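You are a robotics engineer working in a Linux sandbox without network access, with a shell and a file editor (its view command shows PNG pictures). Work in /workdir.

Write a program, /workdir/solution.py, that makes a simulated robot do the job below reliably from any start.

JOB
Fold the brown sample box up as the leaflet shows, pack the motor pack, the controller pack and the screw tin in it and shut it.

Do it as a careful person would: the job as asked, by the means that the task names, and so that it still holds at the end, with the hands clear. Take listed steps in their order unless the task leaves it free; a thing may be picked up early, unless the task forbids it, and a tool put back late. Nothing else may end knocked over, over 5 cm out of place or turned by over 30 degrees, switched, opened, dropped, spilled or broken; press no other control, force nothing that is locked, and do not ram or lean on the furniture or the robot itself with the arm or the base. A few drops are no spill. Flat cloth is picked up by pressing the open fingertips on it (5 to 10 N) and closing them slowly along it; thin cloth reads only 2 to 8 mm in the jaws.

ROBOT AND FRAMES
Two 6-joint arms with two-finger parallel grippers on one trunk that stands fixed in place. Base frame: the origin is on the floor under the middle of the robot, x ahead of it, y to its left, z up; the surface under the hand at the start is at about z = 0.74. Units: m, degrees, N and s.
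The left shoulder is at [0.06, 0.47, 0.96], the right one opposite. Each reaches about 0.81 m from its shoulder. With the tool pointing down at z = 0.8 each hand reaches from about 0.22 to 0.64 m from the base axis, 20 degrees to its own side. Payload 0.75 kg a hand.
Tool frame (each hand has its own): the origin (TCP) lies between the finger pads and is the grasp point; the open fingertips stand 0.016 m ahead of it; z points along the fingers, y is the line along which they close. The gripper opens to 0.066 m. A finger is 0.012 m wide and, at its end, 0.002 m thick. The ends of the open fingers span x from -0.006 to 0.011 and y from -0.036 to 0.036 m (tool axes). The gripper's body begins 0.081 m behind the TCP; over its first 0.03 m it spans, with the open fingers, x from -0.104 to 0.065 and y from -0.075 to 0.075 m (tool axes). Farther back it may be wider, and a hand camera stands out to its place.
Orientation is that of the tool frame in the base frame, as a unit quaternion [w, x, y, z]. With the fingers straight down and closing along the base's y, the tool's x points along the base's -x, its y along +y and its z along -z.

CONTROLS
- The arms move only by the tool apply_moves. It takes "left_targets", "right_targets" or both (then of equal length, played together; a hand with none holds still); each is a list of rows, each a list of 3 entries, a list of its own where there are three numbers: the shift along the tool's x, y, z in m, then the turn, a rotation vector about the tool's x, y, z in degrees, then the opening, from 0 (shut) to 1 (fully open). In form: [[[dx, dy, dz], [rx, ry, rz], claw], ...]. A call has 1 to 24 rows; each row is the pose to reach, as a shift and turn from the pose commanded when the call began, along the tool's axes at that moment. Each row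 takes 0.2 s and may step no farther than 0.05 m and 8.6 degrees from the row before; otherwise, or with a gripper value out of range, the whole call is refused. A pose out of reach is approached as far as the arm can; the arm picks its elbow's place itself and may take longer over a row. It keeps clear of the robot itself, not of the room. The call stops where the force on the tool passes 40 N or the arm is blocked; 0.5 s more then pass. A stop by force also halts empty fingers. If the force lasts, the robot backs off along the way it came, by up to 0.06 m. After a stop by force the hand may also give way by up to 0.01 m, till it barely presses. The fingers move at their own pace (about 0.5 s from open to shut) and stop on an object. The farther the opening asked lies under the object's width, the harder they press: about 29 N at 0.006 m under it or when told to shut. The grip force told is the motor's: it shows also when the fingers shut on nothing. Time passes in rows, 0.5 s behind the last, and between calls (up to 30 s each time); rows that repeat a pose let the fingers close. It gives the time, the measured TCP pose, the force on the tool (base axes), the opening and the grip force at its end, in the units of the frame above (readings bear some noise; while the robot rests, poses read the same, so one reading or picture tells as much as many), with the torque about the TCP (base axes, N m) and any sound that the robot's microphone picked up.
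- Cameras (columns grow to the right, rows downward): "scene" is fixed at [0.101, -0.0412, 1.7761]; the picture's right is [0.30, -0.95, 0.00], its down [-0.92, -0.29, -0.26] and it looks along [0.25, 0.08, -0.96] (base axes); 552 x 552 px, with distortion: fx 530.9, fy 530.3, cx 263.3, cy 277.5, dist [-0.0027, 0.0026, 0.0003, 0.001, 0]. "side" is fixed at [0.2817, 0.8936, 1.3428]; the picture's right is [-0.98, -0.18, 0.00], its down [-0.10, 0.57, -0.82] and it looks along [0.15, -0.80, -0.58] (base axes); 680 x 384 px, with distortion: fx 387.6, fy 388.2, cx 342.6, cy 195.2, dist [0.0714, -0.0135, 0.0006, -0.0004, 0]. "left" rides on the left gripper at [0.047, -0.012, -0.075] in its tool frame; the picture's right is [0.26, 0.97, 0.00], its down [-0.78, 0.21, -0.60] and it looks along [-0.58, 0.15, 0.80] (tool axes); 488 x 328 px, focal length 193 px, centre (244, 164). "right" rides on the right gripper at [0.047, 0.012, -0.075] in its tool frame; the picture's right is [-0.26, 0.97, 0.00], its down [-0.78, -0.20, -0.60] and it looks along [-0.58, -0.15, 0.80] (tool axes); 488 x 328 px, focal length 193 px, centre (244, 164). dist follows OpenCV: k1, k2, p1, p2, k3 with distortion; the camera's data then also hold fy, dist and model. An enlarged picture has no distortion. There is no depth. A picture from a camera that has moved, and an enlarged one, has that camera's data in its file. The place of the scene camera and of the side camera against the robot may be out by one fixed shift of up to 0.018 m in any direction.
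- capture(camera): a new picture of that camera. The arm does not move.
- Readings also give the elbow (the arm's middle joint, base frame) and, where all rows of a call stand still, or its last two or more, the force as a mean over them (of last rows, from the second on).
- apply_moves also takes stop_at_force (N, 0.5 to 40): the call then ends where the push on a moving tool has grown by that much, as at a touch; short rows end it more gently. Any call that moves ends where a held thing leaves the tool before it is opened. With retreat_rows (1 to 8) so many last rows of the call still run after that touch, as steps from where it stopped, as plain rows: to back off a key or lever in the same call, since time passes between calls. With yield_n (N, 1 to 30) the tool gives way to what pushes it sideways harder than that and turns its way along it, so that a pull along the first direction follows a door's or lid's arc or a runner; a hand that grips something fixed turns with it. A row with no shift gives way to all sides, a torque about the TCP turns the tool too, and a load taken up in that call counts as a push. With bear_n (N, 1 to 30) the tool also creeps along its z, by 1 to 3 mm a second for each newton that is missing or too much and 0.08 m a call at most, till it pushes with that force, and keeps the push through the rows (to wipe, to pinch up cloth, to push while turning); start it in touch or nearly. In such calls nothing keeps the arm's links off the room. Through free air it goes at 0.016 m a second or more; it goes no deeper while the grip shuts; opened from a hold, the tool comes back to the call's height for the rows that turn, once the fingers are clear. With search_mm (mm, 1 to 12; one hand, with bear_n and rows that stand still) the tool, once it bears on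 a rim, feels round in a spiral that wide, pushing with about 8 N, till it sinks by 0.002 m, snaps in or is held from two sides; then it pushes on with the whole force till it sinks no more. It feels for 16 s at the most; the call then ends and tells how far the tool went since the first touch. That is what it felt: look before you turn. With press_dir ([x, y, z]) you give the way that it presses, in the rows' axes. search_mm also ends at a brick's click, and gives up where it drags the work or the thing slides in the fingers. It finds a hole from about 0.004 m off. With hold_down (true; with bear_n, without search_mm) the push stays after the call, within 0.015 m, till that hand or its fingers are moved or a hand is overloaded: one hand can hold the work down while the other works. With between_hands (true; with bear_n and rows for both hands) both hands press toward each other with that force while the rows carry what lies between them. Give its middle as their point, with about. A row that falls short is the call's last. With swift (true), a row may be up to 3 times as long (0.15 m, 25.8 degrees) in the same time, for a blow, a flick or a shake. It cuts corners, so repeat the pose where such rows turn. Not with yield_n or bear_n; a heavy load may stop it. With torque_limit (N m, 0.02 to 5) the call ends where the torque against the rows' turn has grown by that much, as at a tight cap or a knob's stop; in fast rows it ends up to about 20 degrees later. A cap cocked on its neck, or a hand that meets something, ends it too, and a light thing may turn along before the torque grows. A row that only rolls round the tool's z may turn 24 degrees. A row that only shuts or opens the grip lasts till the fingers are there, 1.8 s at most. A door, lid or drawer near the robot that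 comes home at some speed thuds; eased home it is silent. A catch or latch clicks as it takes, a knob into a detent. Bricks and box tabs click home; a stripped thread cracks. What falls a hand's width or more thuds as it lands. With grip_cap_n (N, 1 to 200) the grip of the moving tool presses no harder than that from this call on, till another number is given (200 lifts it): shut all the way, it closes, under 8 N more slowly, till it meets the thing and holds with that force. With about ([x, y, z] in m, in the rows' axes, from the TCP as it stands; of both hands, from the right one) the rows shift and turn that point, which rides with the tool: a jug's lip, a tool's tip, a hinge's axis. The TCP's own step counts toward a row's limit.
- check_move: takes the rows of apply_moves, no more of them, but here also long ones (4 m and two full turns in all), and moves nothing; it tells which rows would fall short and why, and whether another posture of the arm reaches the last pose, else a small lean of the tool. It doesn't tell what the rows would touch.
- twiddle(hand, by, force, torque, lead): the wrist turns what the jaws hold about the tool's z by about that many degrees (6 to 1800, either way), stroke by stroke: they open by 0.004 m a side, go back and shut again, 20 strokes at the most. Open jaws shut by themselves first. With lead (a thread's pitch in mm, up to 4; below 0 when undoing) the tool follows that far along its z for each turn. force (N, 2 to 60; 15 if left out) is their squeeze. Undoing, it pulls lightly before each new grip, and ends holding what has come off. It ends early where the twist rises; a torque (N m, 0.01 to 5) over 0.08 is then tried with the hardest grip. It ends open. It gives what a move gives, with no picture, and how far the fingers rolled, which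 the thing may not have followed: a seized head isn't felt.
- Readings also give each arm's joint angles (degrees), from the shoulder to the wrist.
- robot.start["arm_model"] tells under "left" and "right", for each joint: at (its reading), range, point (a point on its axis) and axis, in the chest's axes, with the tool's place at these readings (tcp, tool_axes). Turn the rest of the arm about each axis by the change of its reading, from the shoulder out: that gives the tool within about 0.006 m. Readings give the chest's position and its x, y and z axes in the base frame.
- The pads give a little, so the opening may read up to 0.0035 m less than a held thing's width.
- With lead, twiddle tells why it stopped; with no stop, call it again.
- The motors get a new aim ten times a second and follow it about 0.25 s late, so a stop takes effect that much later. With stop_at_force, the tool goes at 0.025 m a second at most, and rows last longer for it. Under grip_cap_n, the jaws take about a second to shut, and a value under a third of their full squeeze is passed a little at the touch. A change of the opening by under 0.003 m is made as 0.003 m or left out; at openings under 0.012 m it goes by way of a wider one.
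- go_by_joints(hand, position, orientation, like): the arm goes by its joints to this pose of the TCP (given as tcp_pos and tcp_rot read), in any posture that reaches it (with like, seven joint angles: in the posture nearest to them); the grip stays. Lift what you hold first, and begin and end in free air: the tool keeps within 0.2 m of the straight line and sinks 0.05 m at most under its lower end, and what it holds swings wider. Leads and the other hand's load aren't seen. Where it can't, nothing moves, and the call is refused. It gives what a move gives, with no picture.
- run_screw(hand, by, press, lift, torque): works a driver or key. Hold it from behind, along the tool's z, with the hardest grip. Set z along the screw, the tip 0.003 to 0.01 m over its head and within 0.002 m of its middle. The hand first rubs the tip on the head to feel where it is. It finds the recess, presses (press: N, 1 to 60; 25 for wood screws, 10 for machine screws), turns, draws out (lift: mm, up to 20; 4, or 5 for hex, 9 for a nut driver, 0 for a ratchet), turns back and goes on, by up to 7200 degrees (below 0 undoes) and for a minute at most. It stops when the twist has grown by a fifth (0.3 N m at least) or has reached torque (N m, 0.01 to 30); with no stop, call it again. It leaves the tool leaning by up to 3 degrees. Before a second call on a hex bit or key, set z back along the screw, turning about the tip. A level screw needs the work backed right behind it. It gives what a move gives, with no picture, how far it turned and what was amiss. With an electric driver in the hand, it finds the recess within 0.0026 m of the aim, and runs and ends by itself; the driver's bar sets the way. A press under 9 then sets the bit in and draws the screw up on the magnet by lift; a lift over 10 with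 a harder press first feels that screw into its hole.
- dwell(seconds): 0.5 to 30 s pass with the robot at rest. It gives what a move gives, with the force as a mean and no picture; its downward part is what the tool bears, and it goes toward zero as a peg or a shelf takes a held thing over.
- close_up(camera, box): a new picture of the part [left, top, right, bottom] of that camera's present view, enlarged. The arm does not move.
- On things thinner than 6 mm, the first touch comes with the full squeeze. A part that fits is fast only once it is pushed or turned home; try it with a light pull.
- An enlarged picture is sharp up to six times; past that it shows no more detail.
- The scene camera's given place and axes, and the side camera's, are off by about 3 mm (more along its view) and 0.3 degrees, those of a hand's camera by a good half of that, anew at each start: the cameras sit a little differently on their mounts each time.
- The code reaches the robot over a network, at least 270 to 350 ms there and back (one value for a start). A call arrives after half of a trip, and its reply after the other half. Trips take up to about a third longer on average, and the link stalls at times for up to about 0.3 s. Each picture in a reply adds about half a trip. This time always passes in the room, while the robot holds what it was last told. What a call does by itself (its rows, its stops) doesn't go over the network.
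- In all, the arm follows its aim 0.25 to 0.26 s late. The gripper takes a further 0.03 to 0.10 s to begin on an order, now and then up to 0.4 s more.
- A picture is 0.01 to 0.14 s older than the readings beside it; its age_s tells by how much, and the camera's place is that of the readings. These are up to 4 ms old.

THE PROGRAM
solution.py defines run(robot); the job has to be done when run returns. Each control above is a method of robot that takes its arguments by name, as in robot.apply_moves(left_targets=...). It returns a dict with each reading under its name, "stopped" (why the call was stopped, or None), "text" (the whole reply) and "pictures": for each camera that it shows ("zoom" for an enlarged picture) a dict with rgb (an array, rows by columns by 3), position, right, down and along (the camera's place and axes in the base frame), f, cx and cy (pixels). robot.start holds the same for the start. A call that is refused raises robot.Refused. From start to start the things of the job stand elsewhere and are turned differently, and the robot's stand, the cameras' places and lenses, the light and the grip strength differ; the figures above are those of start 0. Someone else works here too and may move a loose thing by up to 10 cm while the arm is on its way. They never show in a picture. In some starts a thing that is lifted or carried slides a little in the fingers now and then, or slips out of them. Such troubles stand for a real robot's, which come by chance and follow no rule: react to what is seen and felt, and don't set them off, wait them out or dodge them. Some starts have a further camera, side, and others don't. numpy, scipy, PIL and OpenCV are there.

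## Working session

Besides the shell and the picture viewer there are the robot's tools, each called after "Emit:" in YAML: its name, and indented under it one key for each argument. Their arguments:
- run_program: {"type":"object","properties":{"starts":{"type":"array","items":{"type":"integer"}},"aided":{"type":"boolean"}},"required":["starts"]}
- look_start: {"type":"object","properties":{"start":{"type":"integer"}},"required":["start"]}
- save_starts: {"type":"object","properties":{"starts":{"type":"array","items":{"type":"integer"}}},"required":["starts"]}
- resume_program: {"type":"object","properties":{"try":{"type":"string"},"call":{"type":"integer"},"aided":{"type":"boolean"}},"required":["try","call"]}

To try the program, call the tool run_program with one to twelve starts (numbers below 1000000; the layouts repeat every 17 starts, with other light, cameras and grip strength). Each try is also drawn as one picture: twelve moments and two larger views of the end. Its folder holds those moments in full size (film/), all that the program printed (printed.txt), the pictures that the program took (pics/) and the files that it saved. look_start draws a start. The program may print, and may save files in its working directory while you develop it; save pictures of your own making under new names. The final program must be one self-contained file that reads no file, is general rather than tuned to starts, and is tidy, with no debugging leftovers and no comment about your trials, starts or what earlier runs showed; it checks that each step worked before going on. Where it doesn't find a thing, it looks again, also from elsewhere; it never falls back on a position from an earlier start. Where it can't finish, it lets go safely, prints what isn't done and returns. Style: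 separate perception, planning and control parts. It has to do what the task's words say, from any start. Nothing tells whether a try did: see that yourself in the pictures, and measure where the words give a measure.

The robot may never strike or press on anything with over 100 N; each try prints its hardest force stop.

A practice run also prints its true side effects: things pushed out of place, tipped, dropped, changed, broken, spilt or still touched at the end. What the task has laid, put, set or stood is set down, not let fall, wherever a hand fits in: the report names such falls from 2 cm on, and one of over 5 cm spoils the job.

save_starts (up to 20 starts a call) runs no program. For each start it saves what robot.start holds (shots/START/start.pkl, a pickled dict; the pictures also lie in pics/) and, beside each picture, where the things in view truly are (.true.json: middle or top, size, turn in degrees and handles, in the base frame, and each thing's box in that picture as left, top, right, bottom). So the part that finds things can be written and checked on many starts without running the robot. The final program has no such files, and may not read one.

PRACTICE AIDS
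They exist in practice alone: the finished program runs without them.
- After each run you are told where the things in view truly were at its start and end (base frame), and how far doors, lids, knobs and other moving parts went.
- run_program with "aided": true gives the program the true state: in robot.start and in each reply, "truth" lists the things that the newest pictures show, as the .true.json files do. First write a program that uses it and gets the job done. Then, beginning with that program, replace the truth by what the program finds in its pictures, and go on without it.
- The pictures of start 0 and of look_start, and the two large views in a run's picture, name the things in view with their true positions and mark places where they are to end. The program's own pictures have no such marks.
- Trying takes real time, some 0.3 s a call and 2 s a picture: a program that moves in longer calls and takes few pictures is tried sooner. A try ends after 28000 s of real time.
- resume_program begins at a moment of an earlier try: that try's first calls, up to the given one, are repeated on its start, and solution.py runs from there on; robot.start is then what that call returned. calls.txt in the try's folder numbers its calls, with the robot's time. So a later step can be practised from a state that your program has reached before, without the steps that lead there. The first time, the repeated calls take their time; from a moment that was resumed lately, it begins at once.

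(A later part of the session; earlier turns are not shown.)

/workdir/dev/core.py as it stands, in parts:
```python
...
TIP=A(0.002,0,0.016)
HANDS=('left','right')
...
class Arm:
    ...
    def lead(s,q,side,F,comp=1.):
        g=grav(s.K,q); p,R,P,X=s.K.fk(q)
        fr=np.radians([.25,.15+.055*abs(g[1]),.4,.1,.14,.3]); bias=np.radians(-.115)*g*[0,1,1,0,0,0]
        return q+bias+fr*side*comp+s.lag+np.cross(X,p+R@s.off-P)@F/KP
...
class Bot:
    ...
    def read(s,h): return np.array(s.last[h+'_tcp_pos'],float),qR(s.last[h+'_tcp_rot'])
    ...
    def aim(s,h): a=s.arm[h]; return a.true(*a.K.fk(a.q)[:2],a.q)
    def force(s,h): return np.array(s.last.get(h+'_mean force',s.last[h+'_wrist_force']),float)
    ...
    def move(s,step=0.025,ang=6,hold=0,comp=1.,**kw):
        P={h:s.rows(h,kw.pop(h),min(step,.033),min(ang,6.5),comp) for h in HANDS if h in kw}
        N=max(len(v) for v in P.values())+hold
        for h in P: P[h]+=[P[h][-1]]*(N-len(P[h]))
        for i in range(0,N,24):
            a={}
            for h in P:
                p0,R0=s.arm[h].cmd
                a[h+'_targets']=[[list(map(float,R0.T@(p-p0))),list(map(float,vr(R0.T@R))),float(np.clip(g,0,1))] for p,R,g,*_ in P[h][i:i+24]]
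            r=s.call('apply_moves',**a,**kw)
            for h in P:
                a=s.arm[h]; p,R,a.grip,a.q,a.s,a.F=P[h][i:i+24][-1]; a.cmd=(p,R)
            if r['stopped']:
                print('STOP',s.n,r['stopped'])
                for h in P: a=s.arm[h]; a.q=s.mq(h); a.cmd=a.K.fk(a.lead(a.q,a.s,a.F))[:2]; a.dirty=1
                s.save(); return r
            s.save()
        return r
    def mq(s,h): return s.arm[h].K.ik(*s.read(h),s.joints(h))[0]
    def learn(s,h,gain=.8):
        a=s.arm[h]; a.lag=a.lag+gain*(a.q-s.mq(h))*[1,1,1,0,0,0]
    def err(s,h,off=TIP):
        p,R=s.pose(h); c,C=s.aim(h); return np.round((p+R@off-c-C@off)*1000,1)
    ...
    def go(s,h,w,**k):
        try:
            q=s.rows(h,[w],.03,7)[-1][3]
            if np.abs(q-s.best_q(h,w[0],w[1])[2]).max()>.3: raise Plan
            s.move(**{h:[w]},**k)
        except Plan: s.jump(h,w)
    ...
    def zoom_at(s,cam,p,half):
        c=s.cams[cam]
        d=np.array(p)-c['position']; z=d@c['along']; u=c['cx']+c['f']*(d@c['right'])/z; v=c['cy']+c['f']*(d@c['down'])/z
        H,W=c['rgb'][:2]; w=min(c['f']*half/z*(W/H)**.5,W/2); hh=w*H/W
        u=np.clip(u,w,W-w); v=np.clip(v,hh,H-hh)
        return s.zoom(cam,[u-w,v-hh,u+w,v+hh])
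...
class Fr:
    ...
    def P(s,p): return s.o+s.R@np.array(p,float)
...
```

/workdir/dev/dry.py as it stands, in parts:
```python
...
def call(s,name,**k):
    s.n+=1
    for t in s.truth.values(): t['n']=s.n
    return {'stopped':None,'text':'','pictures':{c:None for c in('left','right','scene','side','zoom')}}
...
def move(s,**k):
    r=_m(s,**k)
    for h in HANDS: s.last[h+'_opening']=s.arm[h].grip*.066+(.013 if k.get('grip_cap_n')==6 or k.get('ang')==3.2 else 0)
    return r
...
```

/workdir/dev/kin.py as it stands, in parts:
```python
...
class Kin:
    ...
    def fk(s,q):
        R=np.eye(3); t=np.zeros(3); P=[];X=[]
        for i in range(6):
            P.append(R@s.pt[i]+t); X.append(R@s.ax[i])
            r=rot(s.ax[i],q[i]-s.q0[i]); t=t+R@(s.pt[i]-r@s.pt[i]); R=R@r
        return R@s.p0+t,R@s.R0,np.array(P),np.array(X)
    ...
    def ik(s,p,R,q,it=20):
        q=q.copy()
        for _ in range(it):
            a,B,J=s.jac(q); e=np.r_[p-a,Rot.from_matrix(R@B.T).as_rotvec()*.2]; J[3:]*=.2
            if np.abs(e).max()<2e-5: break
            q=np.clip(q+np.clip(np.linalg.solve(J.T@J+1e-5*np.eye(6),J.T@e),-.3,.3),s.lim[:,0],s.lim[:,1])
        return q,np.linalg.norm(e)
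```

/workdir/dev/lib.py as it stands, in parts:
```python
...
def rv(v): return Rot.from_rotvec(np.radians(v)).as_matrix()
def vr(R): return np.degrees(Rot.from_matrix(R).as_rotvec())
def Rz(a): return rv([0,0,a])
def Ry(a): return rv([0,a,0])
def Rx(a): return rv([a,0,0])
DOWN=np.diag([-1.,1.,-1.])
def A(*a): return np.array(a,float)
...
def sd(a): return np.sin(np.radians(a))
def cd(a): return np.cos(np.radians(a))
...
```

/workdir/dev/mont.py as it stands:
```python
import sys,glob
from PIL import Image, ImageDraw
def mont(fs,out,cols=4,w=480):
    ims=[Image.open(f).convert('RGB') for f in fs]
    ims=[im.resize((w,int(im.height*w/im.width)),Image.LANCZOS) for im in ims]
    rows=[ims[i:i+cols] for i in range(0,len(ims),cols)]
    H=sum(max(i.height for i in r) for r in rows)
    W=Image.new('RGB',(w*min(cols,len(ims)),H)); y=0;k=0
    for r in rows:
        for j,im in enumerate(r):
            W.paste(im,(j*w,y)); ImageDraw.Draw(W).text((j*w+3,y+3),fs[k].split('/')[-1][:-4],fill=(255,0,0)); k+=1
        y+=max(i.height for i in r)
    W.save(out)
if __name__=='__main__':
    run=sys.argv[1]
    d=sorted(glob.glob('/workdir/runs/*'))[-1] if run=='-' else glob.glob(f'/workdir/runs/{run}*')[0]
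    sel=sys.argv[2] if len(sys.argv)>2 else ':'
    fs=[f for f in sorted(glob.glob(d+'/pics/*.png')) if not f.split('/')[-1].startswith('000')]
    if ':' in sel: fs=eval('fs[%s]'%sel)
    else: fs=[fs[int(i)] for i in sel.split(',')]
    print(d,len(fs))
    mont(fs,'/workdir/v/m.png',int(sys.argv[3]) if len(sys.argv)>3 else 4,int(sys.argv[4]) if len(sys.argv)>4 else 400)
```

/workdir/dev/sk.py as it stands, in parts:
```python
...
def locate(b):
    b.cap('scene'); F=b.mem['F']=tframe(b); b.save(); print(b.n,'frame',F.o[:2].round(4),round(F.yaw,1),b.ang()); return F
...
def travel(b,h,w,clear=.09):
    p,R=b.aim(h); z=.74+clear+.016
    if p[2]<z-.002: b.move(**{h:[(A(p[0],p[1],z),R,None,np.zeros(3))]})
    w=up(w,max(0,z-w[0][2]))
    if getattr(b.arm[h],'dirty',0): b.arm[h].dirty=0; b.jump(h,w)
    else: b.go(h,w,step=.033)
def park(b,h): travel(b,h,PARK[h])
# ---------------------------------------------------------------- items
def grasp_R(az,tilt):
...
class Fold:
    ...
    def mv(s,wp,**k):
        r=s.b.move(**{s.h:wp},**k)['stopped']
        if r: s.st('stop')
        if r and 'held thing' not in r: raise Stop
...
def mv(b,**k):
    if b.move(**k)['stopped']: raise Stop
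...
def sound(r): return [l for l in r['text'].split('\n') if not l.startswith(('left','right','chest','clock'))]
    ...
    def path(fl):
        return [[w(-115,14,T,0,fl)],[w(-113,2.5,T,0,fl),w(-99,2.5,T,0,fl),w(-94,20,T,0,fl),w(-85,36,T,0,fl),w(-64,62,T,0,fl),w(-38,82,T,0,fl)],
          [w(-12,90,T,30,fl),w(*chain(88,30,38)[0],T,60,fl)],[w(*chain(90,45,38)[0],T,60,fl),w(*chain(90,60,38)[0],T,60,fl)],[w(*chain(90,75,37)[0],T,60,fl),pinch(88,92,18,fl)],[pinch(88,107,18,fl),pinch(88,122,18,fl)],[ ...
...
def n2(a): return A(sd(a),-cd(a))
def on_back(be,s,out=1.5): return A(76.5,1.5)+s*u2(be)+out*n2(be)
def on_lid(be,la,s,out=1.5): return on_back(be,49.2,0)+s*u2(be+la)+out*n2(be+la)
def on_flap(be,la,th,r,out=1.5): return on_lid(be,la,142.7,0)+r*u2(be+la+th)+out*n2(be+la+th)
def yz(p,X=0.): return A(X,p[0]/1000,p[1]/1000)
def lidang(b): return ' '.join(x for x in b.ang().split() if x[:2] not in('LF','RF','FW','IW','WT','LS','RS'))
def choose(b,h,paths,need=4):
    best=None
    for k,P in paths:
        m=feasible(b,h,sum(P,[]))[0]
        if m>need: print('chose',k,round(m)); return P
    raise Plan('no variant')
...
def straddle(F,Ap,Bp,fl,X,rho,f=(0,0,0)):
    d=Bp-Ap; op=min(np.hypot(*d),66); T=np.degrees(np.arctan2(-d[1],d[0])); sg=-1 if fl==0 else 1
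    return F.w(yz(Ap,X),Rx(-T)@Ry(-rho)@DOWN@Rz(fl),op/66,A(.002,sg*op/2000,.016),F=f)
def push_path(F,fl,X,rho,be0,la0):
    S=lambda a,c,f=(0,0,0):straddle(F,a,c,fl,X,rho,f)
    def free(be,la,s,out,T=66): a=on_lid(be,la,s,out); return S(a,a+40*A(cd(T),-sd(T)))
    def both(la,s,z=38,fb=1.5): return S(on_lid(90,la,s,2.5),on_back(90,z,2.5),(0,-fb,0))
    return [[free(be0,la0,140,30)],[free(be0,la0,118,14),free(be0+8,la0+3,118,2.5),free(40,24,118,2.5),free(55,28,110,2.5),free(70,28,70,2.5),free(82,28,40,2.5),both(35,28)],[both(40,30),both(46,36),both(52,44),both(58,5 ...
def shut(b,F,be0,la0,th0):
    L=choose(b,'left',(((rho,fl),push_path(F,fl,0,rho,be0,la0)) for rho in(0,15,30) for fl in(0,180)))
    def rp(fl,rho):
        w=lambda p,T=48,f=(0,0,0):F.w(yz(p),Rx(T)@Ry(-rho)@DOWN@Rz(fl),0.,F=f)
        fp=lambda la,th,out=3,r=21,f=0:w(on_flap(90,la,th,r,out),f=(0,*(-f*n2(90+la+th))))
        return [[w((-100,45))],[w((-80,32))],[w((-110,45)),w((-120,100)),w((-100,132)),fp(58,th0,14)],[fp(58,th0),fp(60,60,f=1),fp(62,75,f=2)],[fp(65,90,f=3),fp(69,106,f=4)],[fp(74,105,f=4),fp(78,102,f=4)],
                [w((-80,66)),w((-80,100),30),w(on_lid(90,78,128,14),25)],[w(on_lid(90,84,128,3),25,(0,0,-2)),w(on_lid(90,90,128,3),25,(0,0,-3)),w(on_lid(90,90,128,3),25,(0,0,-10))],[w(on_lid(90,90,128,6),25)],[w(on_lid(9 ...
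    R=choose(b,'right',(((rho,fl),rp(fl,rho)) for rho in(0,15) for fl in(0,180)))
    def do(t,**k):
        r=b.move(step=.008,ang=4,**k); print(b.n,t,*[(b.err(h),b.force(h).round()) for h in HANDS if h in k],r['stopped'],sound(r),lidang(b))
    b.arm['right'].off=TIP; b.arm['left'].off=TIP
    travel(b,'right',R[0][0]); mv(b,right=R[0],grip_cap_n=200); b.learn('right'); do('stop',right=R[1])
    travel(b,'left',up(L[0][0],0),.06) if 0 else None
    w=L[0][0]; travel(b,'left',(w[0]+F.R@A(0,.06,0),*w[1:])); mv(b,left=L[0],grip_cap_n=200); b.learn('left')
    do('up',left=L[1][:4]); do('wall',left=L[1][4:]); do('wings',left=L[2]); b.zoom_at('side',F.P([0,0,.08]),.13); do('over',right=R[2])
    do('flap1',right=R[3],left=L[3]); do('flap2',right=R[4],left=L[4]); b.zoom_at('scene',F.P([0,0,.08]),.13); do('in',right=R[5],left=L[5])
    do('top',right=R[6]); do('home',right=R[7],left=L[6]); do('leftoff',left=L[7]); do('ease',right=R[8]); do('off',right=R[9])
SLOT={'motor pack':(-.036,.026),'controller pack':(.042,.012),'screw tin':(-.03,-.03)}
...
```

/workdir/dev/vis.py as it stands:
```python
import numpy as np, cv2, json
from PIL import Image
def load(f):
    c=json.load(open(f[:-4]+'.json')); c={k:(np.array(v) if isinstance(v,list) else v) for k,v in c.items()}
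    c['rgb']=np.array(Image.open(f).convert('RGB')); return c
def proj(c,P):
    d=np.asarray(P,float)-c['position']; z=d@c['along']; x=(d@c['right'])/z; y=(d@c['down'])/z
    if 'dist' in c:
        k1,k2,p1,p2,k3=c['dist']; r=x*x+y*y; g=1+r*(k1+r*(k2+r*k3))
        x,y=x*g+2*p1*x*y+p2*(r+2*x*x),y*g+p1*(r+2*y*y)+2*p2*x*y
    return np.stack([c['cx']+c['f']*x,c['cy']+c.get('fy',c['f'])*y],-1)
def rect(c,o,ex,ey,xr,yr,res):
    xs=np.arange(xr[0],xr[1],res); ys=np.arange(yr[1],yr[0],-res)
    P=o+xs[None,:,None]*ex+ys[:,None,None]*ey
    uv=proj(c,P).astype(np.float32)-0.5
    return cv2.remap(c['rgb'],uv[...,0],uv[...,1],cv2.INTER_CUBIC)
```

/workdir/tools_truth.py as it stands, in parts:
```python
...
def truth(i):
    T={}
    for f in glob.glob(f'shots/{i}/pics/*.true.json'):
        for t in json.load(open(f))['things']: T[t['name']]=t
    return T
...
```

```bash
cd /workdir; python3 - <<'E'
s=open('dev/core.py').read()
s=s.replace("""        a=s.arm[h]; a.lag=a.lag+gain*(a.q-s.mq(h))*[1,1,1,0,0,0]
""","""        a=s.arm[h]; a.lag=np.zeros(6); p,R=s.read(h); e,E=a.K.fk(s.model_rest(h))[:2]
        a.cmd=(a.cmd[0]+gain*(p-e),rv(gain*vr(R@E.T))@a.cmd[1]); return np.linalg.norm(p-e)
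    def model_rest(s,h):
        a=s.arm[h]; return a.K.ik(*a.cmd,a.q)[0]-(a.lead(a.q,a.s,a.F)-a.q)
""")
s=s.replace("""        N=max(len(v) for v in P.values())+hold
""","""        for h in P:
            (p,R),(p1,R1)=s.arm[h].cmd,P[h][0][:2]
            if np.linalg.norm(p1-p)>.049 or np.linalg.norm(vr(R.T@R1))>8.4: P[h].insert(0,((p+p1)/2,R@rv(vr(R.T@R1)/2),*P[h][0][2:]))
        N=max(len(v) for v in P.values())+hold
""")
open('dev/core.py','w').write(s)
s=open('dev/sk.py').read()
s=s.replace("""    else: b.go(h,w,step=.033)
""","""    else: b.go(h,w,step=.033)
    b.learn(h,.8)
""")
i=s.index('def push_path'); j=s.index("SLOT=")
s=s[:i]+'''def push_path(F,fl,X,rho,be0,la0):
    S=lambda a,c,f=(0,0,0):straddle(F,a,c,fl,X,rho,f)
    def free(be,la,s,out,T=66): a=on_lid(be,la,s,out); return S(a,a+40*A(cd(T),-sd(T)))
    def both(la,s,z=38,fb=0.): return S(on_lid(90,la,s,2.5),on_back(90,z,2.5),(0,-fb,-1))
    return [[free(be0,la0,140,30)],[free(be0,la0,118,14),free(be0+8,la0+3,118,2.5),free(40,24,118,2.5),free(55,28,110,2.5),free(70,28,70,2.5),free(82,28,40,2.5),both(35,28)],[both(40,30),both(46,36),both(52,44),both(58,50)],[both(62,52,fb=1)],[both(66,52,fb=4)],[both(74,52,fb=4)],[both(80,52,fb=2)],[both(88,52,fb=1)],[free(90,70,52,25,35)]]
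def shut(b,F,be0,la0,th0):
    L=choose(b,'left',(((rho,fl),push_path(F,fl,0,rho,be0,la0)) for rho in(0,15,30) for fl in(0,180)))
    def rp(fl,rho):
        w=lambda p,T=48,f=(0,0,0):F.w(yz(p),Rx(T)@Ry(-rho)@DOWN@Rz(fl),0.,F=f)
        fp=lambda la,th,out=3,r=24,f=0:w(on_flap(90,la,th,r,out),f=(0,*(-f*n2(90+la+th))))
        return [[w((-100,45))],[w((-80,32))],[w((-110,45)),w((-120,100)),w((-100,132)),fp(58,th0,14)],[fp(58,th0),fp(60,60,f=1),fp(62,75,f=2)],[fp(65,90,f=3),fp(69,106,f=5)],[fp(74,105,f=5),fp(78,102,f=4)],
                [w((-80,66)),w((-80,100),30),w(on_lid(90,78,128,14),25)],[w(on_lid(90,84,128,3),25,(0,0,-2)),w(on_lid(90,90,128,3),25,(0,0,-3)),w(on_lid(90,90,128,3),25,(0,0,-10))],[w(on_lid(90,90,128,6),25)],[w(on_lid(90,90,128,50),25)]]
    R=choose(b,'right',(((rho,fl),rp(fl,rho)) for rho in(0,15) for fl in(0,180)))
    def do(t,**k):
        r=b.move(step=.008,ang=4,**k); print(b.n,t,*[(b.err(h),b.force(h).round()) for h in HANDS if h in k],r['stopped'],sound(r),lidang(b))
    b.arm['right'].off=TIP; b.arm['left'].off=TIP
    travel(b,'right',R[0][0]); mv(b,right=R[0],grip_cap_n=200); b.learn('right'); do('stop',right=R[1])
    w=L[0][0]; travel(b,'left',(w[0]+F.R@A(0,.06,0),*w[1:])); mv(b,left=L[0],grip_cap_n=200); b.learn('left')
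    do('up',left=L[1][:4]); do('wall',left=L[1][4:]); do('wings',left=L[2]); do('over',right=R[2])
    do('flap1',right=R[3],left=L[3]); do('flap2',right=R[4],left=L[4]); b.zoom_at('scene',F.P([0,0,.08]),.13); do('in',right=R[5],left=L[5]); do('deeper',left=L[6]); b.zoom_at('scene',F.P([0,0,.08]),.13)
    do('top',right=R[6]); do('home',right=R[7],left=L[7]); do('leftoff',left=L[8]); do('ease',right=R[8]); do('off',right=R[9])
'''+s[j:]
open('dev/sk.py','w').write(s)
E
cat > solution.py <<'E'
import sys; sys.path.insert(0,'/workdir/dev')
from sk import *
def run(robot):
    b=Bot(robot,('051_start0',360)); F=locate(b)
    for h in HANDS: b.learn(h,1); b.move(**{h:[(b.aim(h)[0]+[0,0,-.02],None)]}); b.learn(h)
    shut(b,F,18,19,41); park(b,'left'); park(b,'right'); b.call('dwell',seconds=3); F=locate(b); b.zoom_at('side',F.P([0,0,.04]),.14); b.zoom_at('scene',F.P([0,0,.04]),.14)
E
python3 dev/dry.py 0
```

```text
dry ok
```

Emit:
resume_program:
  try: "051_start0"
  call: 360
  aided: true

```text
start 0: the program ran to its end; ended at 970 s after 30 calls; force stops 0; side effects: screw tin was let fall 3 cm into its place; picture: runs/053_start0/film.png
truly, at the start (base frame, m): brown sample box middle [0.382, 0.159, 0.741], turned 25.0 degrees; motor pack middle [0.466, -0.169, 0.751], turned -46.0 degrees; brown sample box inside top [0.381, 0.16, 0.743], turned 25.0 degrees; controller pack middle [0.306, -0.26, 0.75], turned -6.0 degrees; screw tin middle [0.634, -0.077, 0.75], turned 50.0 degrees; brown sample box left front ear middle [0.32, 0.017, 0.741], turned to -0.0 degrees (shut 90.0, open 0.0); brown sample box left side middle [0.276, 0.11, 0.741], turned to 0.0 degrees (shut 90.0, open 0.0); brown sample box front wall middle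 [0.424, 0.067, 0.741], turned to -0.0 degrees (shut 90.0, open 0.0); brown sample box wall top middle [0.436, 0.041, 0.741], turned to -0.0 degrees (shut 90.0, open 0.0); brown sample box inner wall middle [0.448, 0.016, 0.741], turned to -0.0 degrees (shut 90.0, open 0.0); brown sample box left back ear middle [0.234, 0.201, 0.741], turned to 0.0 degrees (shut 90.0, open 0.0); brown sample box back wall middle [0.339, 0.25, 0.741], turned to -0.0 degrees (shut 90.0, open 0.0); brown sample box right front ear middle [0.53, 0.114, 0.741], turned to -0.0 degrees (shut 90.0, open 0.0); brown sample box right side middle [0.487, 0.207, 0.741], turned to 0.0 degrees (shut 90.0, open 0.0); brown sample box right back ear middle [0.445, 0.299, 0.741], turned to 0.0 degrees (shut 90.0, open 0.0); brown sample box left lid wing middle [0.202, 0.296, 0.741], turned to 0.0 degrees (shut 90.0, open 0.0)
truly, at the end (base frame, m): brown sample box middle [0.395, -0.009, 0.741], turned -10.0 degrees; motor pack middle [0.36, 0.018, 0.754], turned -102.0 degrees; brown sample box inside top [0.396, -0.007, 0.743], turned -10.0 degrees; controller pack middle [0.441, -0.019, 0.753], turned -101.0 degrees; screw tin middle [0.454, -0.143, 0.75], turned 51.0 degrees; brown sample box wall top middle [0.382, -0.081, 0.791], turned to 84.9 degrees (shut 90.0, open 0.0); brown sample box front wall middle [0.381, -0.084, 0.766], turned to 89.4 degrees (shut 90.0, open 0.0); brown sample box inner wall middle [0.383, -0.077, 0.767], turned to 94.2 degrees (shut 90.0, open 0.0); brown sample box left front ear middle [0.321, -0.07, 0.766], turned to 89.6 degrees (shut 90.0, open 0.0); brown sample box left side middle [0.305, 0.008, 0.766], turned to 90.0 degrees (shut 90.0, open 0.0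); brown sample box lid flap middle [0.416, 0.102, 0.942], turned to -7.3 degrees (shut 90.0, open 0.0); brown sample box right side middle [0.486, -0.025, 0.766], turned to 89.0 degrees (shut 90.0, open 0.0); brown sample box left lid wing middle [0.326, 0.096, 0.854], turned to 88.9 degrees (shut 90.0, open 0.0); brown sample box lid middle [0.415, 0.099, 0.85], turned to 40.2 degrees (shut 90.0, open 0.0); brown sample box right lid wing middle [0.496, 0.065, 0.854], turned to 92.8 degrees (shut 90.0, open 0.0); brown sample box left back ear middle [0.346, 0.075, 0.766], turned to 89.3 degrees (shut 90.0, open 0.0)
truly, parts that move: brown sample box left front ear turns from 90 (shut) to 0 (open) degrees: -0 at the start, -0 to 89.6 on the way, 89.6 at the end; brown sample box left side turns from 90 (shut) to 0 (open) degrees: 0 at the start, 0 to 90 on the way, 90 at the end; brown sample box front wall turns from 90 (shut) to 0 (open) degrees: -0 at the start, -0 to 89.5 on the way, 89.4 at the end; brown sample box wall top turns from 90 (shut) to 0 (open) degrees: -0 at the start, -0 to 84.9 on the way, 84.9 at the end; brown sample box inner wall turns from 90 (shut) to 0 (open) degrees: -0 at the start, -0 to 94.4 on the way, 94.2 at the end; brown sample box left back ear turns from 90 (shut) to 0 (open) degrees: 0 at the start, 0 to 92.7 on the way, 89.3 at the end; brown sample box back wall turns from 90 (shut) to 0 (open) degrees: -0 at the start, -0 to 90.6 on the way, 78.8 at the end; brown sample box right front ear turns from 90 (shut) to 0 (open) degrees: -0 at the start, -0 to 89.6 on the way, 89.6 at the end
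0, 0) 36
366 stop (array([ 1.3, -0.2, -0.1]), array([-2., -3.,  2.])) None [] box [0.395, -0.011, 0.741] -9.0 t0 BW=16 LBE=93 Lw=91? lid=18 flap=42? RBE=87 Rw=95
369 up (array([4.1, 2.4, 0.8]), array([-0.,  1., -2.])) None [] box [0.395, -0.013, 0.741] -9.0 t0 BW=47 LBE=93? Lw=91 lid=37 flap=42 RBE=87? Rw=95
370 wall (array([6. , 1.8, 3.2]), array([-3.,  3.,  5.])) None [] box [0.395, -0.013, 0.741] -9.0 t0 BW=83 LBE=93 Lw=91 lid=39 flap=42? RBE=89 Rw=95
371 wings (array([9.5, 6.1, 0.7]), array([ 0.,  2., -2.])) None [] box [0.396, -0.014, 0.741] -10.0 t0 BW=91 LBE=93 Lw=91 lid=48 flap=42 RBE=90 Rw=95
372 over (array([ 1.6, -1.8,  0.2]), array([-3., -3.,  0.])) None [] box [0.392, -0.023, 0.741] -9.0 t0 BW=90 LBE=93 Lw=91 lid=41 flap=42 RBE=90 Rw=95
373 flap1 (array([6.3, 0.6, 5. ]), array([-0.,  1., -1.])) (array([ 0.7, -1.9, -0.6]), array([-0., -1.,  2.])) None [] box [0.392, -0.025, 0.741] -9.0 t0 BW=90 LBE=93 Lw=91 lid=44 flap=42 RBE=90 Rw=95
374 flap2 (array([ 3. , -4.7,  7.6]), array([-2.,  4.,  3.])) (array([-0.6,  3.9,  5. ]), array([-2., -2.,  2.])) None [] box [0.389, -0.033, 0.741] -8.0 t0 BW=90 LBE=93 Lw=91 lid=43 flap=42 RBE=90 Rw=95
376 in (array([ 3.3, -6.1,  9.4]), array([-4.,  3.,  4.])) (array([-0.6,  5.7,  4.5]), array([1., 1., 2.])) None [] box [0.389, -0.034, 0.741] -8.0 t0 BW=90 LBE=93 Lw=91 lid=52 flap=43 RBE=90 Rw=95
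377 deeper (array([ 3.7, -5.5, 12.5]), array([-5.,  5.,  8.])) None [] box [0.39, -0.034, 0.741] -8.0 t0 BW=90 LBE=93 Lw=91 lid=55 flap=35 RBE=90 Rw=95
379 top (array([  9.3, -13.3,   0. ]), array([ -5., -12.,   4.])) None [] box [0.396, -0.036, 0.741] -8.0 t0 BW=82 LBE=90 Lw=91 lid=62 flap=-50 RBE=89 Rw=95
380 home (array([15.7,  6.1,  8.7]), array([-4.,  7.,  7.])) (array([  6.2, -18.1, -10.5]), array([ 1., -6., 11.])) None [] box [0.4, -0.021, 0.741] -11.0 t0 BW=86 LBE=89 Lw=91? lid=78 flap=-59 RBE=89 Rw=93
381 leftoff (array([5.8, 0.7, 1.7]), array([ 4., -3., -3.])) None [] box [0.398, -0.019, 0.741] -11.0 t0 BW=85 LBE=89 Lw=91? lid=75 flap=-47 RBE=89 Rw=93
382 ease (array([ 2.1, -5.8, -0.9]), array([ 0., -0., -1.])) None [] box [0.397, -0.008, 0.741] -11.0 t0 BW=83 LBE=89 Lw=89 lid=66 flap=-8 RBE=89 Rw=93
383 off (array([ 2.7, -2.7,  0.5]), array([ 0.,  1., -2.])) None [] box [0.397, -0.008, 0.741] -11.0 t0 BW=80 LBE=89 Lw=89 lid=60 flap=-7 RBE=89 Rw=93
388 frame [ 0.3949 -0.0087] -10.4 box [0.395, -0.009, 0.741] -10.0 t0 BW=79? FW=89 IW=94 LBE=89 LFE=90 Lw=89 LS=90 lid=40 flap=-7 RBE=87? RFE=90? Rw=93 RS=89 WT=85
```

```bash
cd /workdir; python3 - <<'E'
s=open('dev/sk.py').read()
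i=s.index('def push_path'); j=s.index("SLOT=")
s=s[:i]+'''def push_path(F,fl,X,rho,be0,la0):
    S=lambda a,c,f=(0,0,0):straddle(F,a,c,fl,X,rho,f)
    def free(be,la,s,out,T=66,f=0): a=on_lid(be,la,s,out); return S(a,a+40*A(cd(T),-sd(T)),(0,-f,0))
    def both(la,s,fb=4.,fz=2,z=38): return S(on_lid(90,la,s,2.5),on_back(90,z,2.5),(0,-fb,-fz))
    return [[free(be0,la0,140,30)],[free(be0,la0,118,14),free(be0+8,la0+3,118,2.5),free(40,24,118,2.5),free(55,28,110,2.5,f=.5),free(70,28,70,2.5,f=1),free(82,28,40,2.5,f=2),both(35,28,4,1)],[both(40,30),both(46,36),both(52,44),both(60,50),both(69,52),both(69,52,.3)],
       [both(69,52,1.5)],[both(70,52,5)],[both(77,52,5,3)],[both(82,52,2,5)],[both(88,52,1)],[free(90,70,52,25,35)]]
def shut(b,F,be0,la0,th0):
    L=choose(b,'left',(((rho,fl),push_path(F,fl,0,rho,be0,la0)) for rho in(0,15,30) for fl in(0,180)))
    def rp(fl,rho):
        w=lambda p,T=48,f=(0,0,0):F.w(yz(p),Rx(T)@Ry(-rho)@DOWN@Rz(fl),0.,F=f)
        fp=lambda la,th,out=3,r=24,f=0:w(on_flap(90,la,th,r,out),f=(0,*(-f*n2(90+la+th))))
        return [[w((-100,45))],[w((-80,32))],[w((-120,45)),w((-135,100)),w((-105,132)),fp(67,th0,16)],[fp(68,th0),fp(69,60,f=1),fp(69,75,f=2)],[fp(69,90,f=4),fp(70,106,f=5.5)],[fp(74,105,f=5.5),fp(77,102,f=5)],
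                [w((-80,66)),w((-80,100),30),w(on_lid(90,78,128,14),25)],[w(on_lid(90,84,128,3),25,(0,0,-2)),w(on_lid(90,90,128,3),25,(0,0,-3)),w(on_lid(90,90,128,3),25,(0,0,-10))],[w(on_lid(90,90,128,6),25)],[w(on_lid(90,90,128,50),25)]]
    R=choose(b,'right',(((rho,fl),rp(fl,rho)) for rho in(0,15) for fl in(0,180)))
    def do(t,**k):
        r=b.move(step=.008,ang=4,**k); print(b.n,t,*[(b.err(h),b.force(h).round()) for h in HANDS if h in k],r['stopped'],sound(r),lidang(b))
    b.arm['right'].off=TIP; b.arm['left'].off=TIP
    travel(b,'right',R[0][0]); mv(b,right=R[0],grip_cap_n=200); b.learn('right'); do('stop',right=R[1])
    w=L[0][0]; travel(b,'left',(w[0]+F.R@A(0,.06,0),*w[1:])); mv(b,left=L[0],grip_cap_n=200); b.learn('left')
    stop=lambda f:(*R[1][0][:3],F.R@A(0,f,0))
    do('up',left=L[1][:4]); do('wall',left=L[1][4:],right=[stop(f) for f in np.linspace(0,3,16)]); do('wings',left=L[2][:-1],right=[stop(4)]); do('slack',left=L[2][-1:],right=[stop(0)]); do('over',right=R[2])
    if b.truth['lid']['now']<60: return False
    do('flap1',right=R[3],left=L[3]); do('flap2',right=R[4],left=L[4]); b.zoom_at('scene',F.P([0,0,.08]),.13); do('in',right=R[5],left=L[5]); do('deeper',left=L[6],right=R[6][:1]); b.zoom_at('scene',F.P([0,0,.08]),.13)
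    do('top',right=R[6][1:]); do('home',right=R[7],left=L[7]); do('leftoff',left=L[8]); do('ease',right=R[8]); do('off',right=R[9]); return True
'''+s[j:]
open('dev/sk.py','w').write(s)
E
cat > solution.py <<'E'
import sys; sys.path.insert(0,'/workdir/dev')
from sk import *
def run(robot):
    b=Bot(robot,('051_start0',360)); F=locate(b)
    for h in HANDS: b.learn(h,1); b.move(**{h:[(b.aim(h)[0]+[0,0,-.02],None)]}); b.learn(h)
    if shut(b,F,18,19,41): park(b,'left'); park(b,'right'); b.call('dwell',seconds=3); F=locate(b); b.zoom_at('side',F.P([0,0,.04]),.14); b.zoom_at('scene',F.P([0,0,.04]),.14)
E
python3 dev/dry.py 0
```

```text
dry ok
```

Emit:
resume_program:
  try: "051_start0"
  call: 360
  aided: true

```text
start 0: the program ran to its end; ended at 970 s after 31 calls; force stops 0; side effects: screw tin was let fall 3 cm into its place; picture: runs/054_start0/film.png
truly, at the start (base frame, m): brown sample box middle [0.382, 0.159, 0.741], turned 25.0 degrees; motor pack middle [0.466, -0.169, 0.751], turned -46.0 degrees; brown sample box inside top [0.381, 0.16, 0.743], turned 25.0 degrees; controller pack middle [0.306, -0.26, 0.75], turned -6.0 degrees; screw tin middle [0.634, -0.077, 0.75], turned 50.0 degrees; brown sample box left front ear middle [0.32, 0.017, 0.741], turned to -0.0 degrees (shut 90.0, open 0.0); brown sample box left side middle [0.276, 0.11, 0.741], turned to 0.0 degrees (shut 90.0, open 0.0); brown sample box front wall middle [0.424, 0.067, 0.741], turned to -0.0 degrees (shut 90.0, open 0.0); brown sample box wall top middle [0.436, 0.041, 0.741], turned to -0.0 degrees (shut 90.0, open 0.0); brown sample box inner wall middle [0.448, 0.016, 0.741], turned to -0.0 degrees (shut 90.0, open 0.0); brown sample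 box left back ear middle [0.234, 0.201, 0.741], turned to 0.0 degrees (shut 90.0, open 0.0); brown sample box back wall middle [0.339, 0.25, 0.741], turned to -0.0 degrees (shut 90.0, open 0.0); brown sample box right front ear middle [0.53, 0.114, 0.741], turned to -0.0 degrees (shut 90.0, open 0.0); brown sample box right side middle [0.487, 0.207, 0.741], turned to 0.0 degrees (shut 90.0, open 0.0); brown sample box right back ear middle [0.445, 0.299, 0.741], turned to 0.0 degrees (shut 90.0, open 0.0); brown sample box left lid wing middle [0.202, 0.296, 0.741], turned to 0.0 degrees (shut 90.0, open 0.0)
truly, at the end (base frame, m): brown sample box middle [0.395, -0.014, 0.741], turned -9.0 degrees; motor pack middle [0.359, 0.011, 0.754], turned -101.0 degrees; brown sample box inside top [0.395, -0.013, 0.743], turned -9.0 degrees; controller pack middle [0.439, -0.024, 0.753], turned -100.0 degrees; screw tin middle [0.455, -0.133, 0.75], turned 49.0 degrees; brown sample box wall top middle [0.383, -0.087, 0.791], turned to 84.7 degrees (shut 90.0, open 0.0); brown sample box front wall middle [0.383, -0.09, 0.766], turned to 89.4 degrees (shut 90.0, open 0.0); brown sample box left front ear middle [0.322, -0.077, 0.766], turned to 89.6 degrees (shut 90.0, open 0.0); brown sample box inner wall middle [0.384, -0.083, 0.767], turned to 94.4 degrees (shut 90.0, open 0.0); brown sample box lid flap middle [0.385, -0.079, 0.764], turned to 84.6 degrees (shut 90.0, open 0.0); brown sample box lid middle [0.396, -0.007, 0.787], turned to 95.0 degrees (shut 90.0, open 0.0); brown sample box left side middle [0.305, 0.0, 0.766], turned to 90.0 degrees (shut 90.0, open 0.0); brown sample box left lid wing middle [0.31, 0.004, 0.768], turned to 90.4 degrees (shut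 90.0, open 0.0); brown sample box right side middle [0.485, -0.029, 0.766], turned to 89.7 degrees (shut 90.0, open 0.0); brown sample box right lid wing middle [0.48, -0.023, 0.768], turned to 93.9 degrees (shut 90.0, open 0.0); brown sample box left back ear middle [0.343, 0.068, 0.766], turned to 89.4 degrees (shut 90.0, open 0.0)
truly, parts that move: brown sample box left front ear turns from 90 (shut) to 0 (open) degrees: -0 at the start, -0 to 89.6 on the way, 89.6 at the end; brown sample box left side turns from 90 (shut) to 0 (open) degrees: 0 at the start, 0 to 90 on the way, 90 at the end; brown sample box front wall turns from 90 (shut) to 0 (open) degrees: -0 at the start, -0 to 89.5 on the way, 89.4 at the end; brown sample box wall top turns from 90 (shut) to 0 (open) degrees: -0 at the start, -0 to 84.7 on the way, 84.7 at the end; brown sample box inner wall turns from 90 (shut) to 0 (open) degrees: -0 at the start, -0 to 94.4 on the way, 94.4 at the end; brown sample box left back ear turns from 90 (shut) to 0 (open) degrees: 0 at the start, 0 to 92.7 on the way, 89.4 at the end; brown sample box back wall turns from 90 (shut) to 0 (open) degrees: -0 at the start, -0 to 90.6 on the way, 87.6 at the end; brown sample box right front ear turns from 90 (shut) to 0 (open) degrees: -0 at the start, -0 to 89.6 on the way, 89.6 at the end
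2.7]), array([-3.,  4.,  4.])) (array([ 1.9,  1. , -1.1]), array([-1., -3.,  0.])) None [] box [0.395, -0.013, 0.741] -9.0 t0 BW=89 LBE=93 Lw=91 lid=33 flap=42? RBE=90 Rw=95
371 wings (array([4.5, 0.1, 3.7]), array([-2.,  5.,  3.])) (array([ 2.4,  1.8, -0.8]), array([-1., -3.,  1.])) None [] box [0.396, -0.013, 0.741] -9.0 t0 BW=91 LBE=93 Lw=91 lid=62 flap=42 RBE=91 Rw=95
372 slack (array([3.6, 0.4, 3.4]), array([-2.,  4.,  3.])) (array([ 1.4,  1.6, -1.1]), array([-1., -0.,  1.])) None [] box [0.395, -0.013, 0.741] -9.0 t0 BW=90 LBE=93 Lw=91 lid=63 flap=42 RBE=91 Rw=95
373 over (array([ 0.4, -1.9, -0. ]), array([-2., -2.,  1.])) None [] box [0.395, -0.013, 0.741] -9.0 t0 BW=90 LBE=93 Lw=91 lid=63 flap=42 RBE=91 Rw=95
374 flap1 (array([ 1.7, -1. ,  2.2]), array([-1.,  2.,  2.])) (array([ 1.2, -1.9, -0.5]), array([-2., -4.,  2.])) None [] box [0.395, -0.012, 0.741] -9.0 t0 BW=90 LBE=93 Lw=91 lid=68 flap=71 RBE=90 Rw=95
375 flap2 (array([ 1.7, -0.6,  1.8]), array([-4.,  8.,  4.])) (array([2.8, 0.4, 3.1]), array([-2., -7.,  3.])) None [] box [0.396, -0.012, 0.741] -9.0 t0 BW=89 LBE=93 Lw=91 lid=69 flap=97 RBE=90 Rw=95
377 in (array([ 2.6, -0.3,  1.4]), array([-2.,  6.,  3.])) (array([2.2, 2.7, 3.8]), array([ 0., -2.,  2.])) None [] box [0.396, -0.012, 0.741] -9.0 t0 BW=88 LBE=93 Lw=91 lid=78 flap=97 RBE=89 Rw=95
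378 deeper (array([ 2.1, -1. ,  1.2]), array([-2.,  3.,  5.])) (array([ 0.2, -1. ,  1. ]), array([ 2.,  2., -3.])) None [] box [0.395, -0.014, 0.741] -9.0 t0 BW=86 LBE=89 Lw=91 lid=83 flap=92 RBE=89 Rw=95
380 top (array([-0.2, -1.5,  0.6]), array([-2., -4.,  0.])) None [] box [0.395, -0.014, 0.741] -9.0 t0 BW=86 LBE=89 Lw=91 lid=83 flap=92 RBE=89 Rw=95
381 home (array([ 1.8, -0.8,  0.1]), array([-3.,  1.,  1.])) (array([-3.8, -4. , -8.7]), array([1., 5., 8.])) None [] box [0.395, -0.014, 0.741] -9.0 t0 BW=88 LBE=90 Lw=90 lid=95 flap=85 RBE=90 Rw=94
382 leftoff (array([4.1, 0.9, 2.1]), array([ 4., -4., -2.])) None [] box [0.395, -0.014, 0.741] -9.0 t0 BW=88 LBE=90 Lw=90 lid=94 flap=86 RBE=91 Rw=94?
383 ease (array([-2.7, -3.2, -2. ]), array([ 1., -1., -3.])) None [] box [0.395, -0.014, 0.741] -9.0 t0 BW=88 LBE=89 Lw=90 lid=95 flap=85 RBE=90 Rw=94
384 off (array([-0.1, -0.1, -0.2]), array([-0.,  0., -3.])) None [] box [0.395, -0.014, 0.741] -9.0 t0 BW=88 LBE=89 Lw=90 lid=95 flap=85 RBE=90 Rw=94
389 frame [ 0.395  -0.0144] -9.1 box [0.395, -0.014, 0.741] -9.0 t0 BW=88? FW=89 IW=94 LBE=89 LFE=90 Lw=90 LS=90 lid=95 flap=85 RBE=90? RFE=90? Rw=94 RS=90 WT=85
```

```bash
cd /workdir; python3 dev/mont.py 054 -4: 2 700
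```

```text
/workdir/runs/054_start0 4
```

View /workdir/v/m.png

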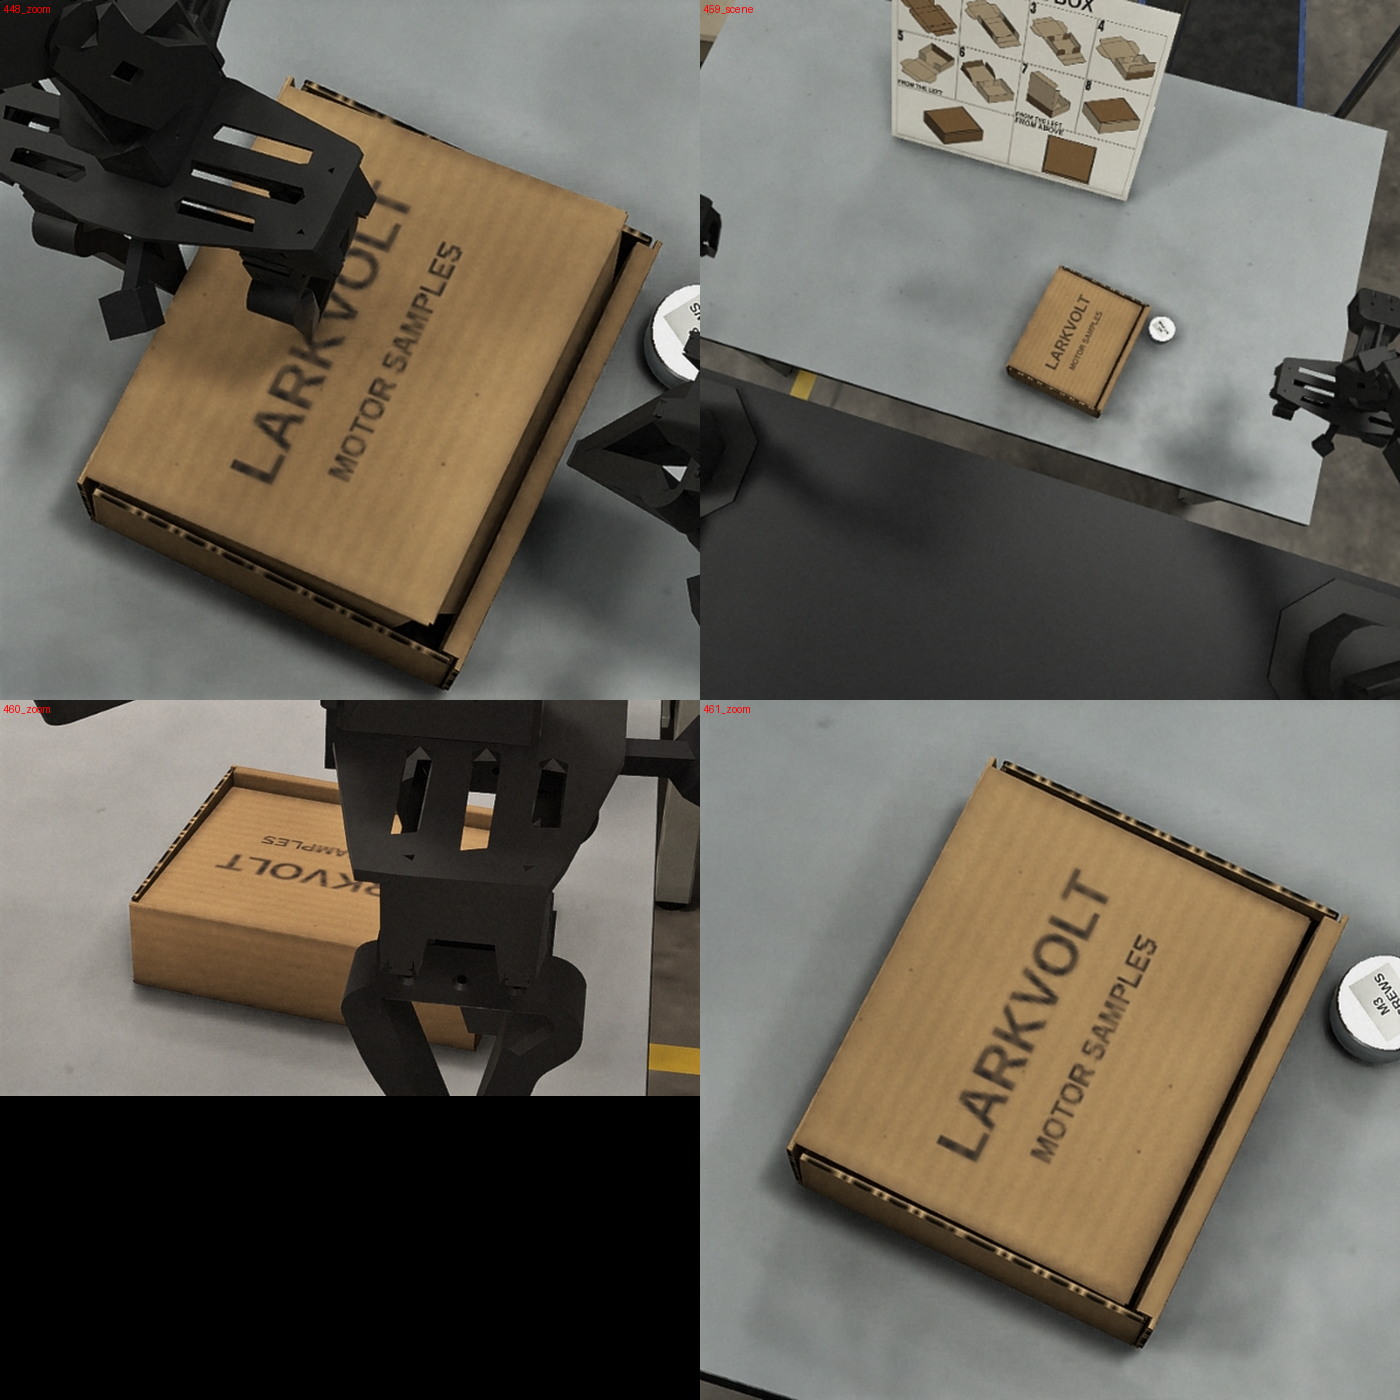

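```bash
cd /workdir; cat tools_truth.py; cat > /tmp/top.py <<'E'
import sys,pickle; sys.path.insert(0,'/workdir/dev'); sys.path.insert(0,'/workdir')
from vis import *; import outline as ol
from lib import *
ims=[]
for i in range(17):
    c=load(f'/workdir/shots/{i}/pics/000_scene.png')
    res=.0028; im=rect(c,A(0,0,.74),A(0,-1,0),A(1,0,0),(-.62,.5),(.1,.85),res).copy()
    U=lambda x,y:(int((-y+.62)/res),int((.85-x)/res))
    for x in(.2,.4,.6,.8): cv2.line(im,U(x,.62),U(x,-.5),(0,90,0)); 
    for y in(-.4,-.2,0,.2,.4): cv2.line(im,U(.1,y),U(.85,y),(0,90,0))
    P=ol.OUT@Rz(-12)[:2,:2].T+[.39,-.02]; cv2.polylines(im,[np.array([U(*p) for p in P])],True,(255,0,0))
    cv2.putText(im,str(i)+(' side' if os.path.exists(f'/workdir/shots/{i}/pics/000_side.png') else ''),(3,14),0,.5,(255,255,0)); ims.append(im)
ims+=[0*ims[0]]*3
cv2.imwrite('/workdir/v/m.png',np.vstack([np.hstack(ims[r*5:r*5+5]) for r in range(4)])[...,::-1])
E
python3 /tmp/top.py
```

```text
import json,glob,pickle,numpy as np
def truth(i):
    T={}
    for f in glob.glob(f'shots/{i}/pics/*.true.json'):
        for t in json.load(open(f))['things']: T[t['name']]=t
    return T
if __name__=='__main__':
    for i in range(17):
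        T=truth(i); s=pickle.load(open(f'shots/{i}/start.pkl','rb'))
        b=T['brown sample box']
        print(i,b['centre'],b['size'],b['yaw'],'|',*[ (n[:5],T[n]['centre'][:2],T[n]['size'],T[n]['yaw']) if n in T else None for n in('motor pack','controller pack','screw tin')], 'side' in s['pictures'], s['pictures']['scene']['position'], round(s['pictures']['scene']['f']), s['arm_model']['left']['point'][1], s['chest position'])
    T=truth(4)
    for i in (4,2):
      T=truth(i)
      b=T['brown sample box']; c=np.array(b['centre']); y=np.radians(b['yaw'])
      R=np.array([[np.cos(y),-np.sin(y),0],[np.sin(y),np.cos(y),0],[0,0,1]])
      for n,t in T.items():
        if 'pivot' in t:
            print(n[17:],np.round((np.array(t['centre'])-c)@R,4),'piv',np.round((np.array(t['pivot'])-c)@R,4),'ax',np.round(np.array(t['axis'])@R,2),'h',[np.round((np.array(h)-c)@R,4) for h in t.get('handles',[])],t['shut_open'])
        else: print(t)
```

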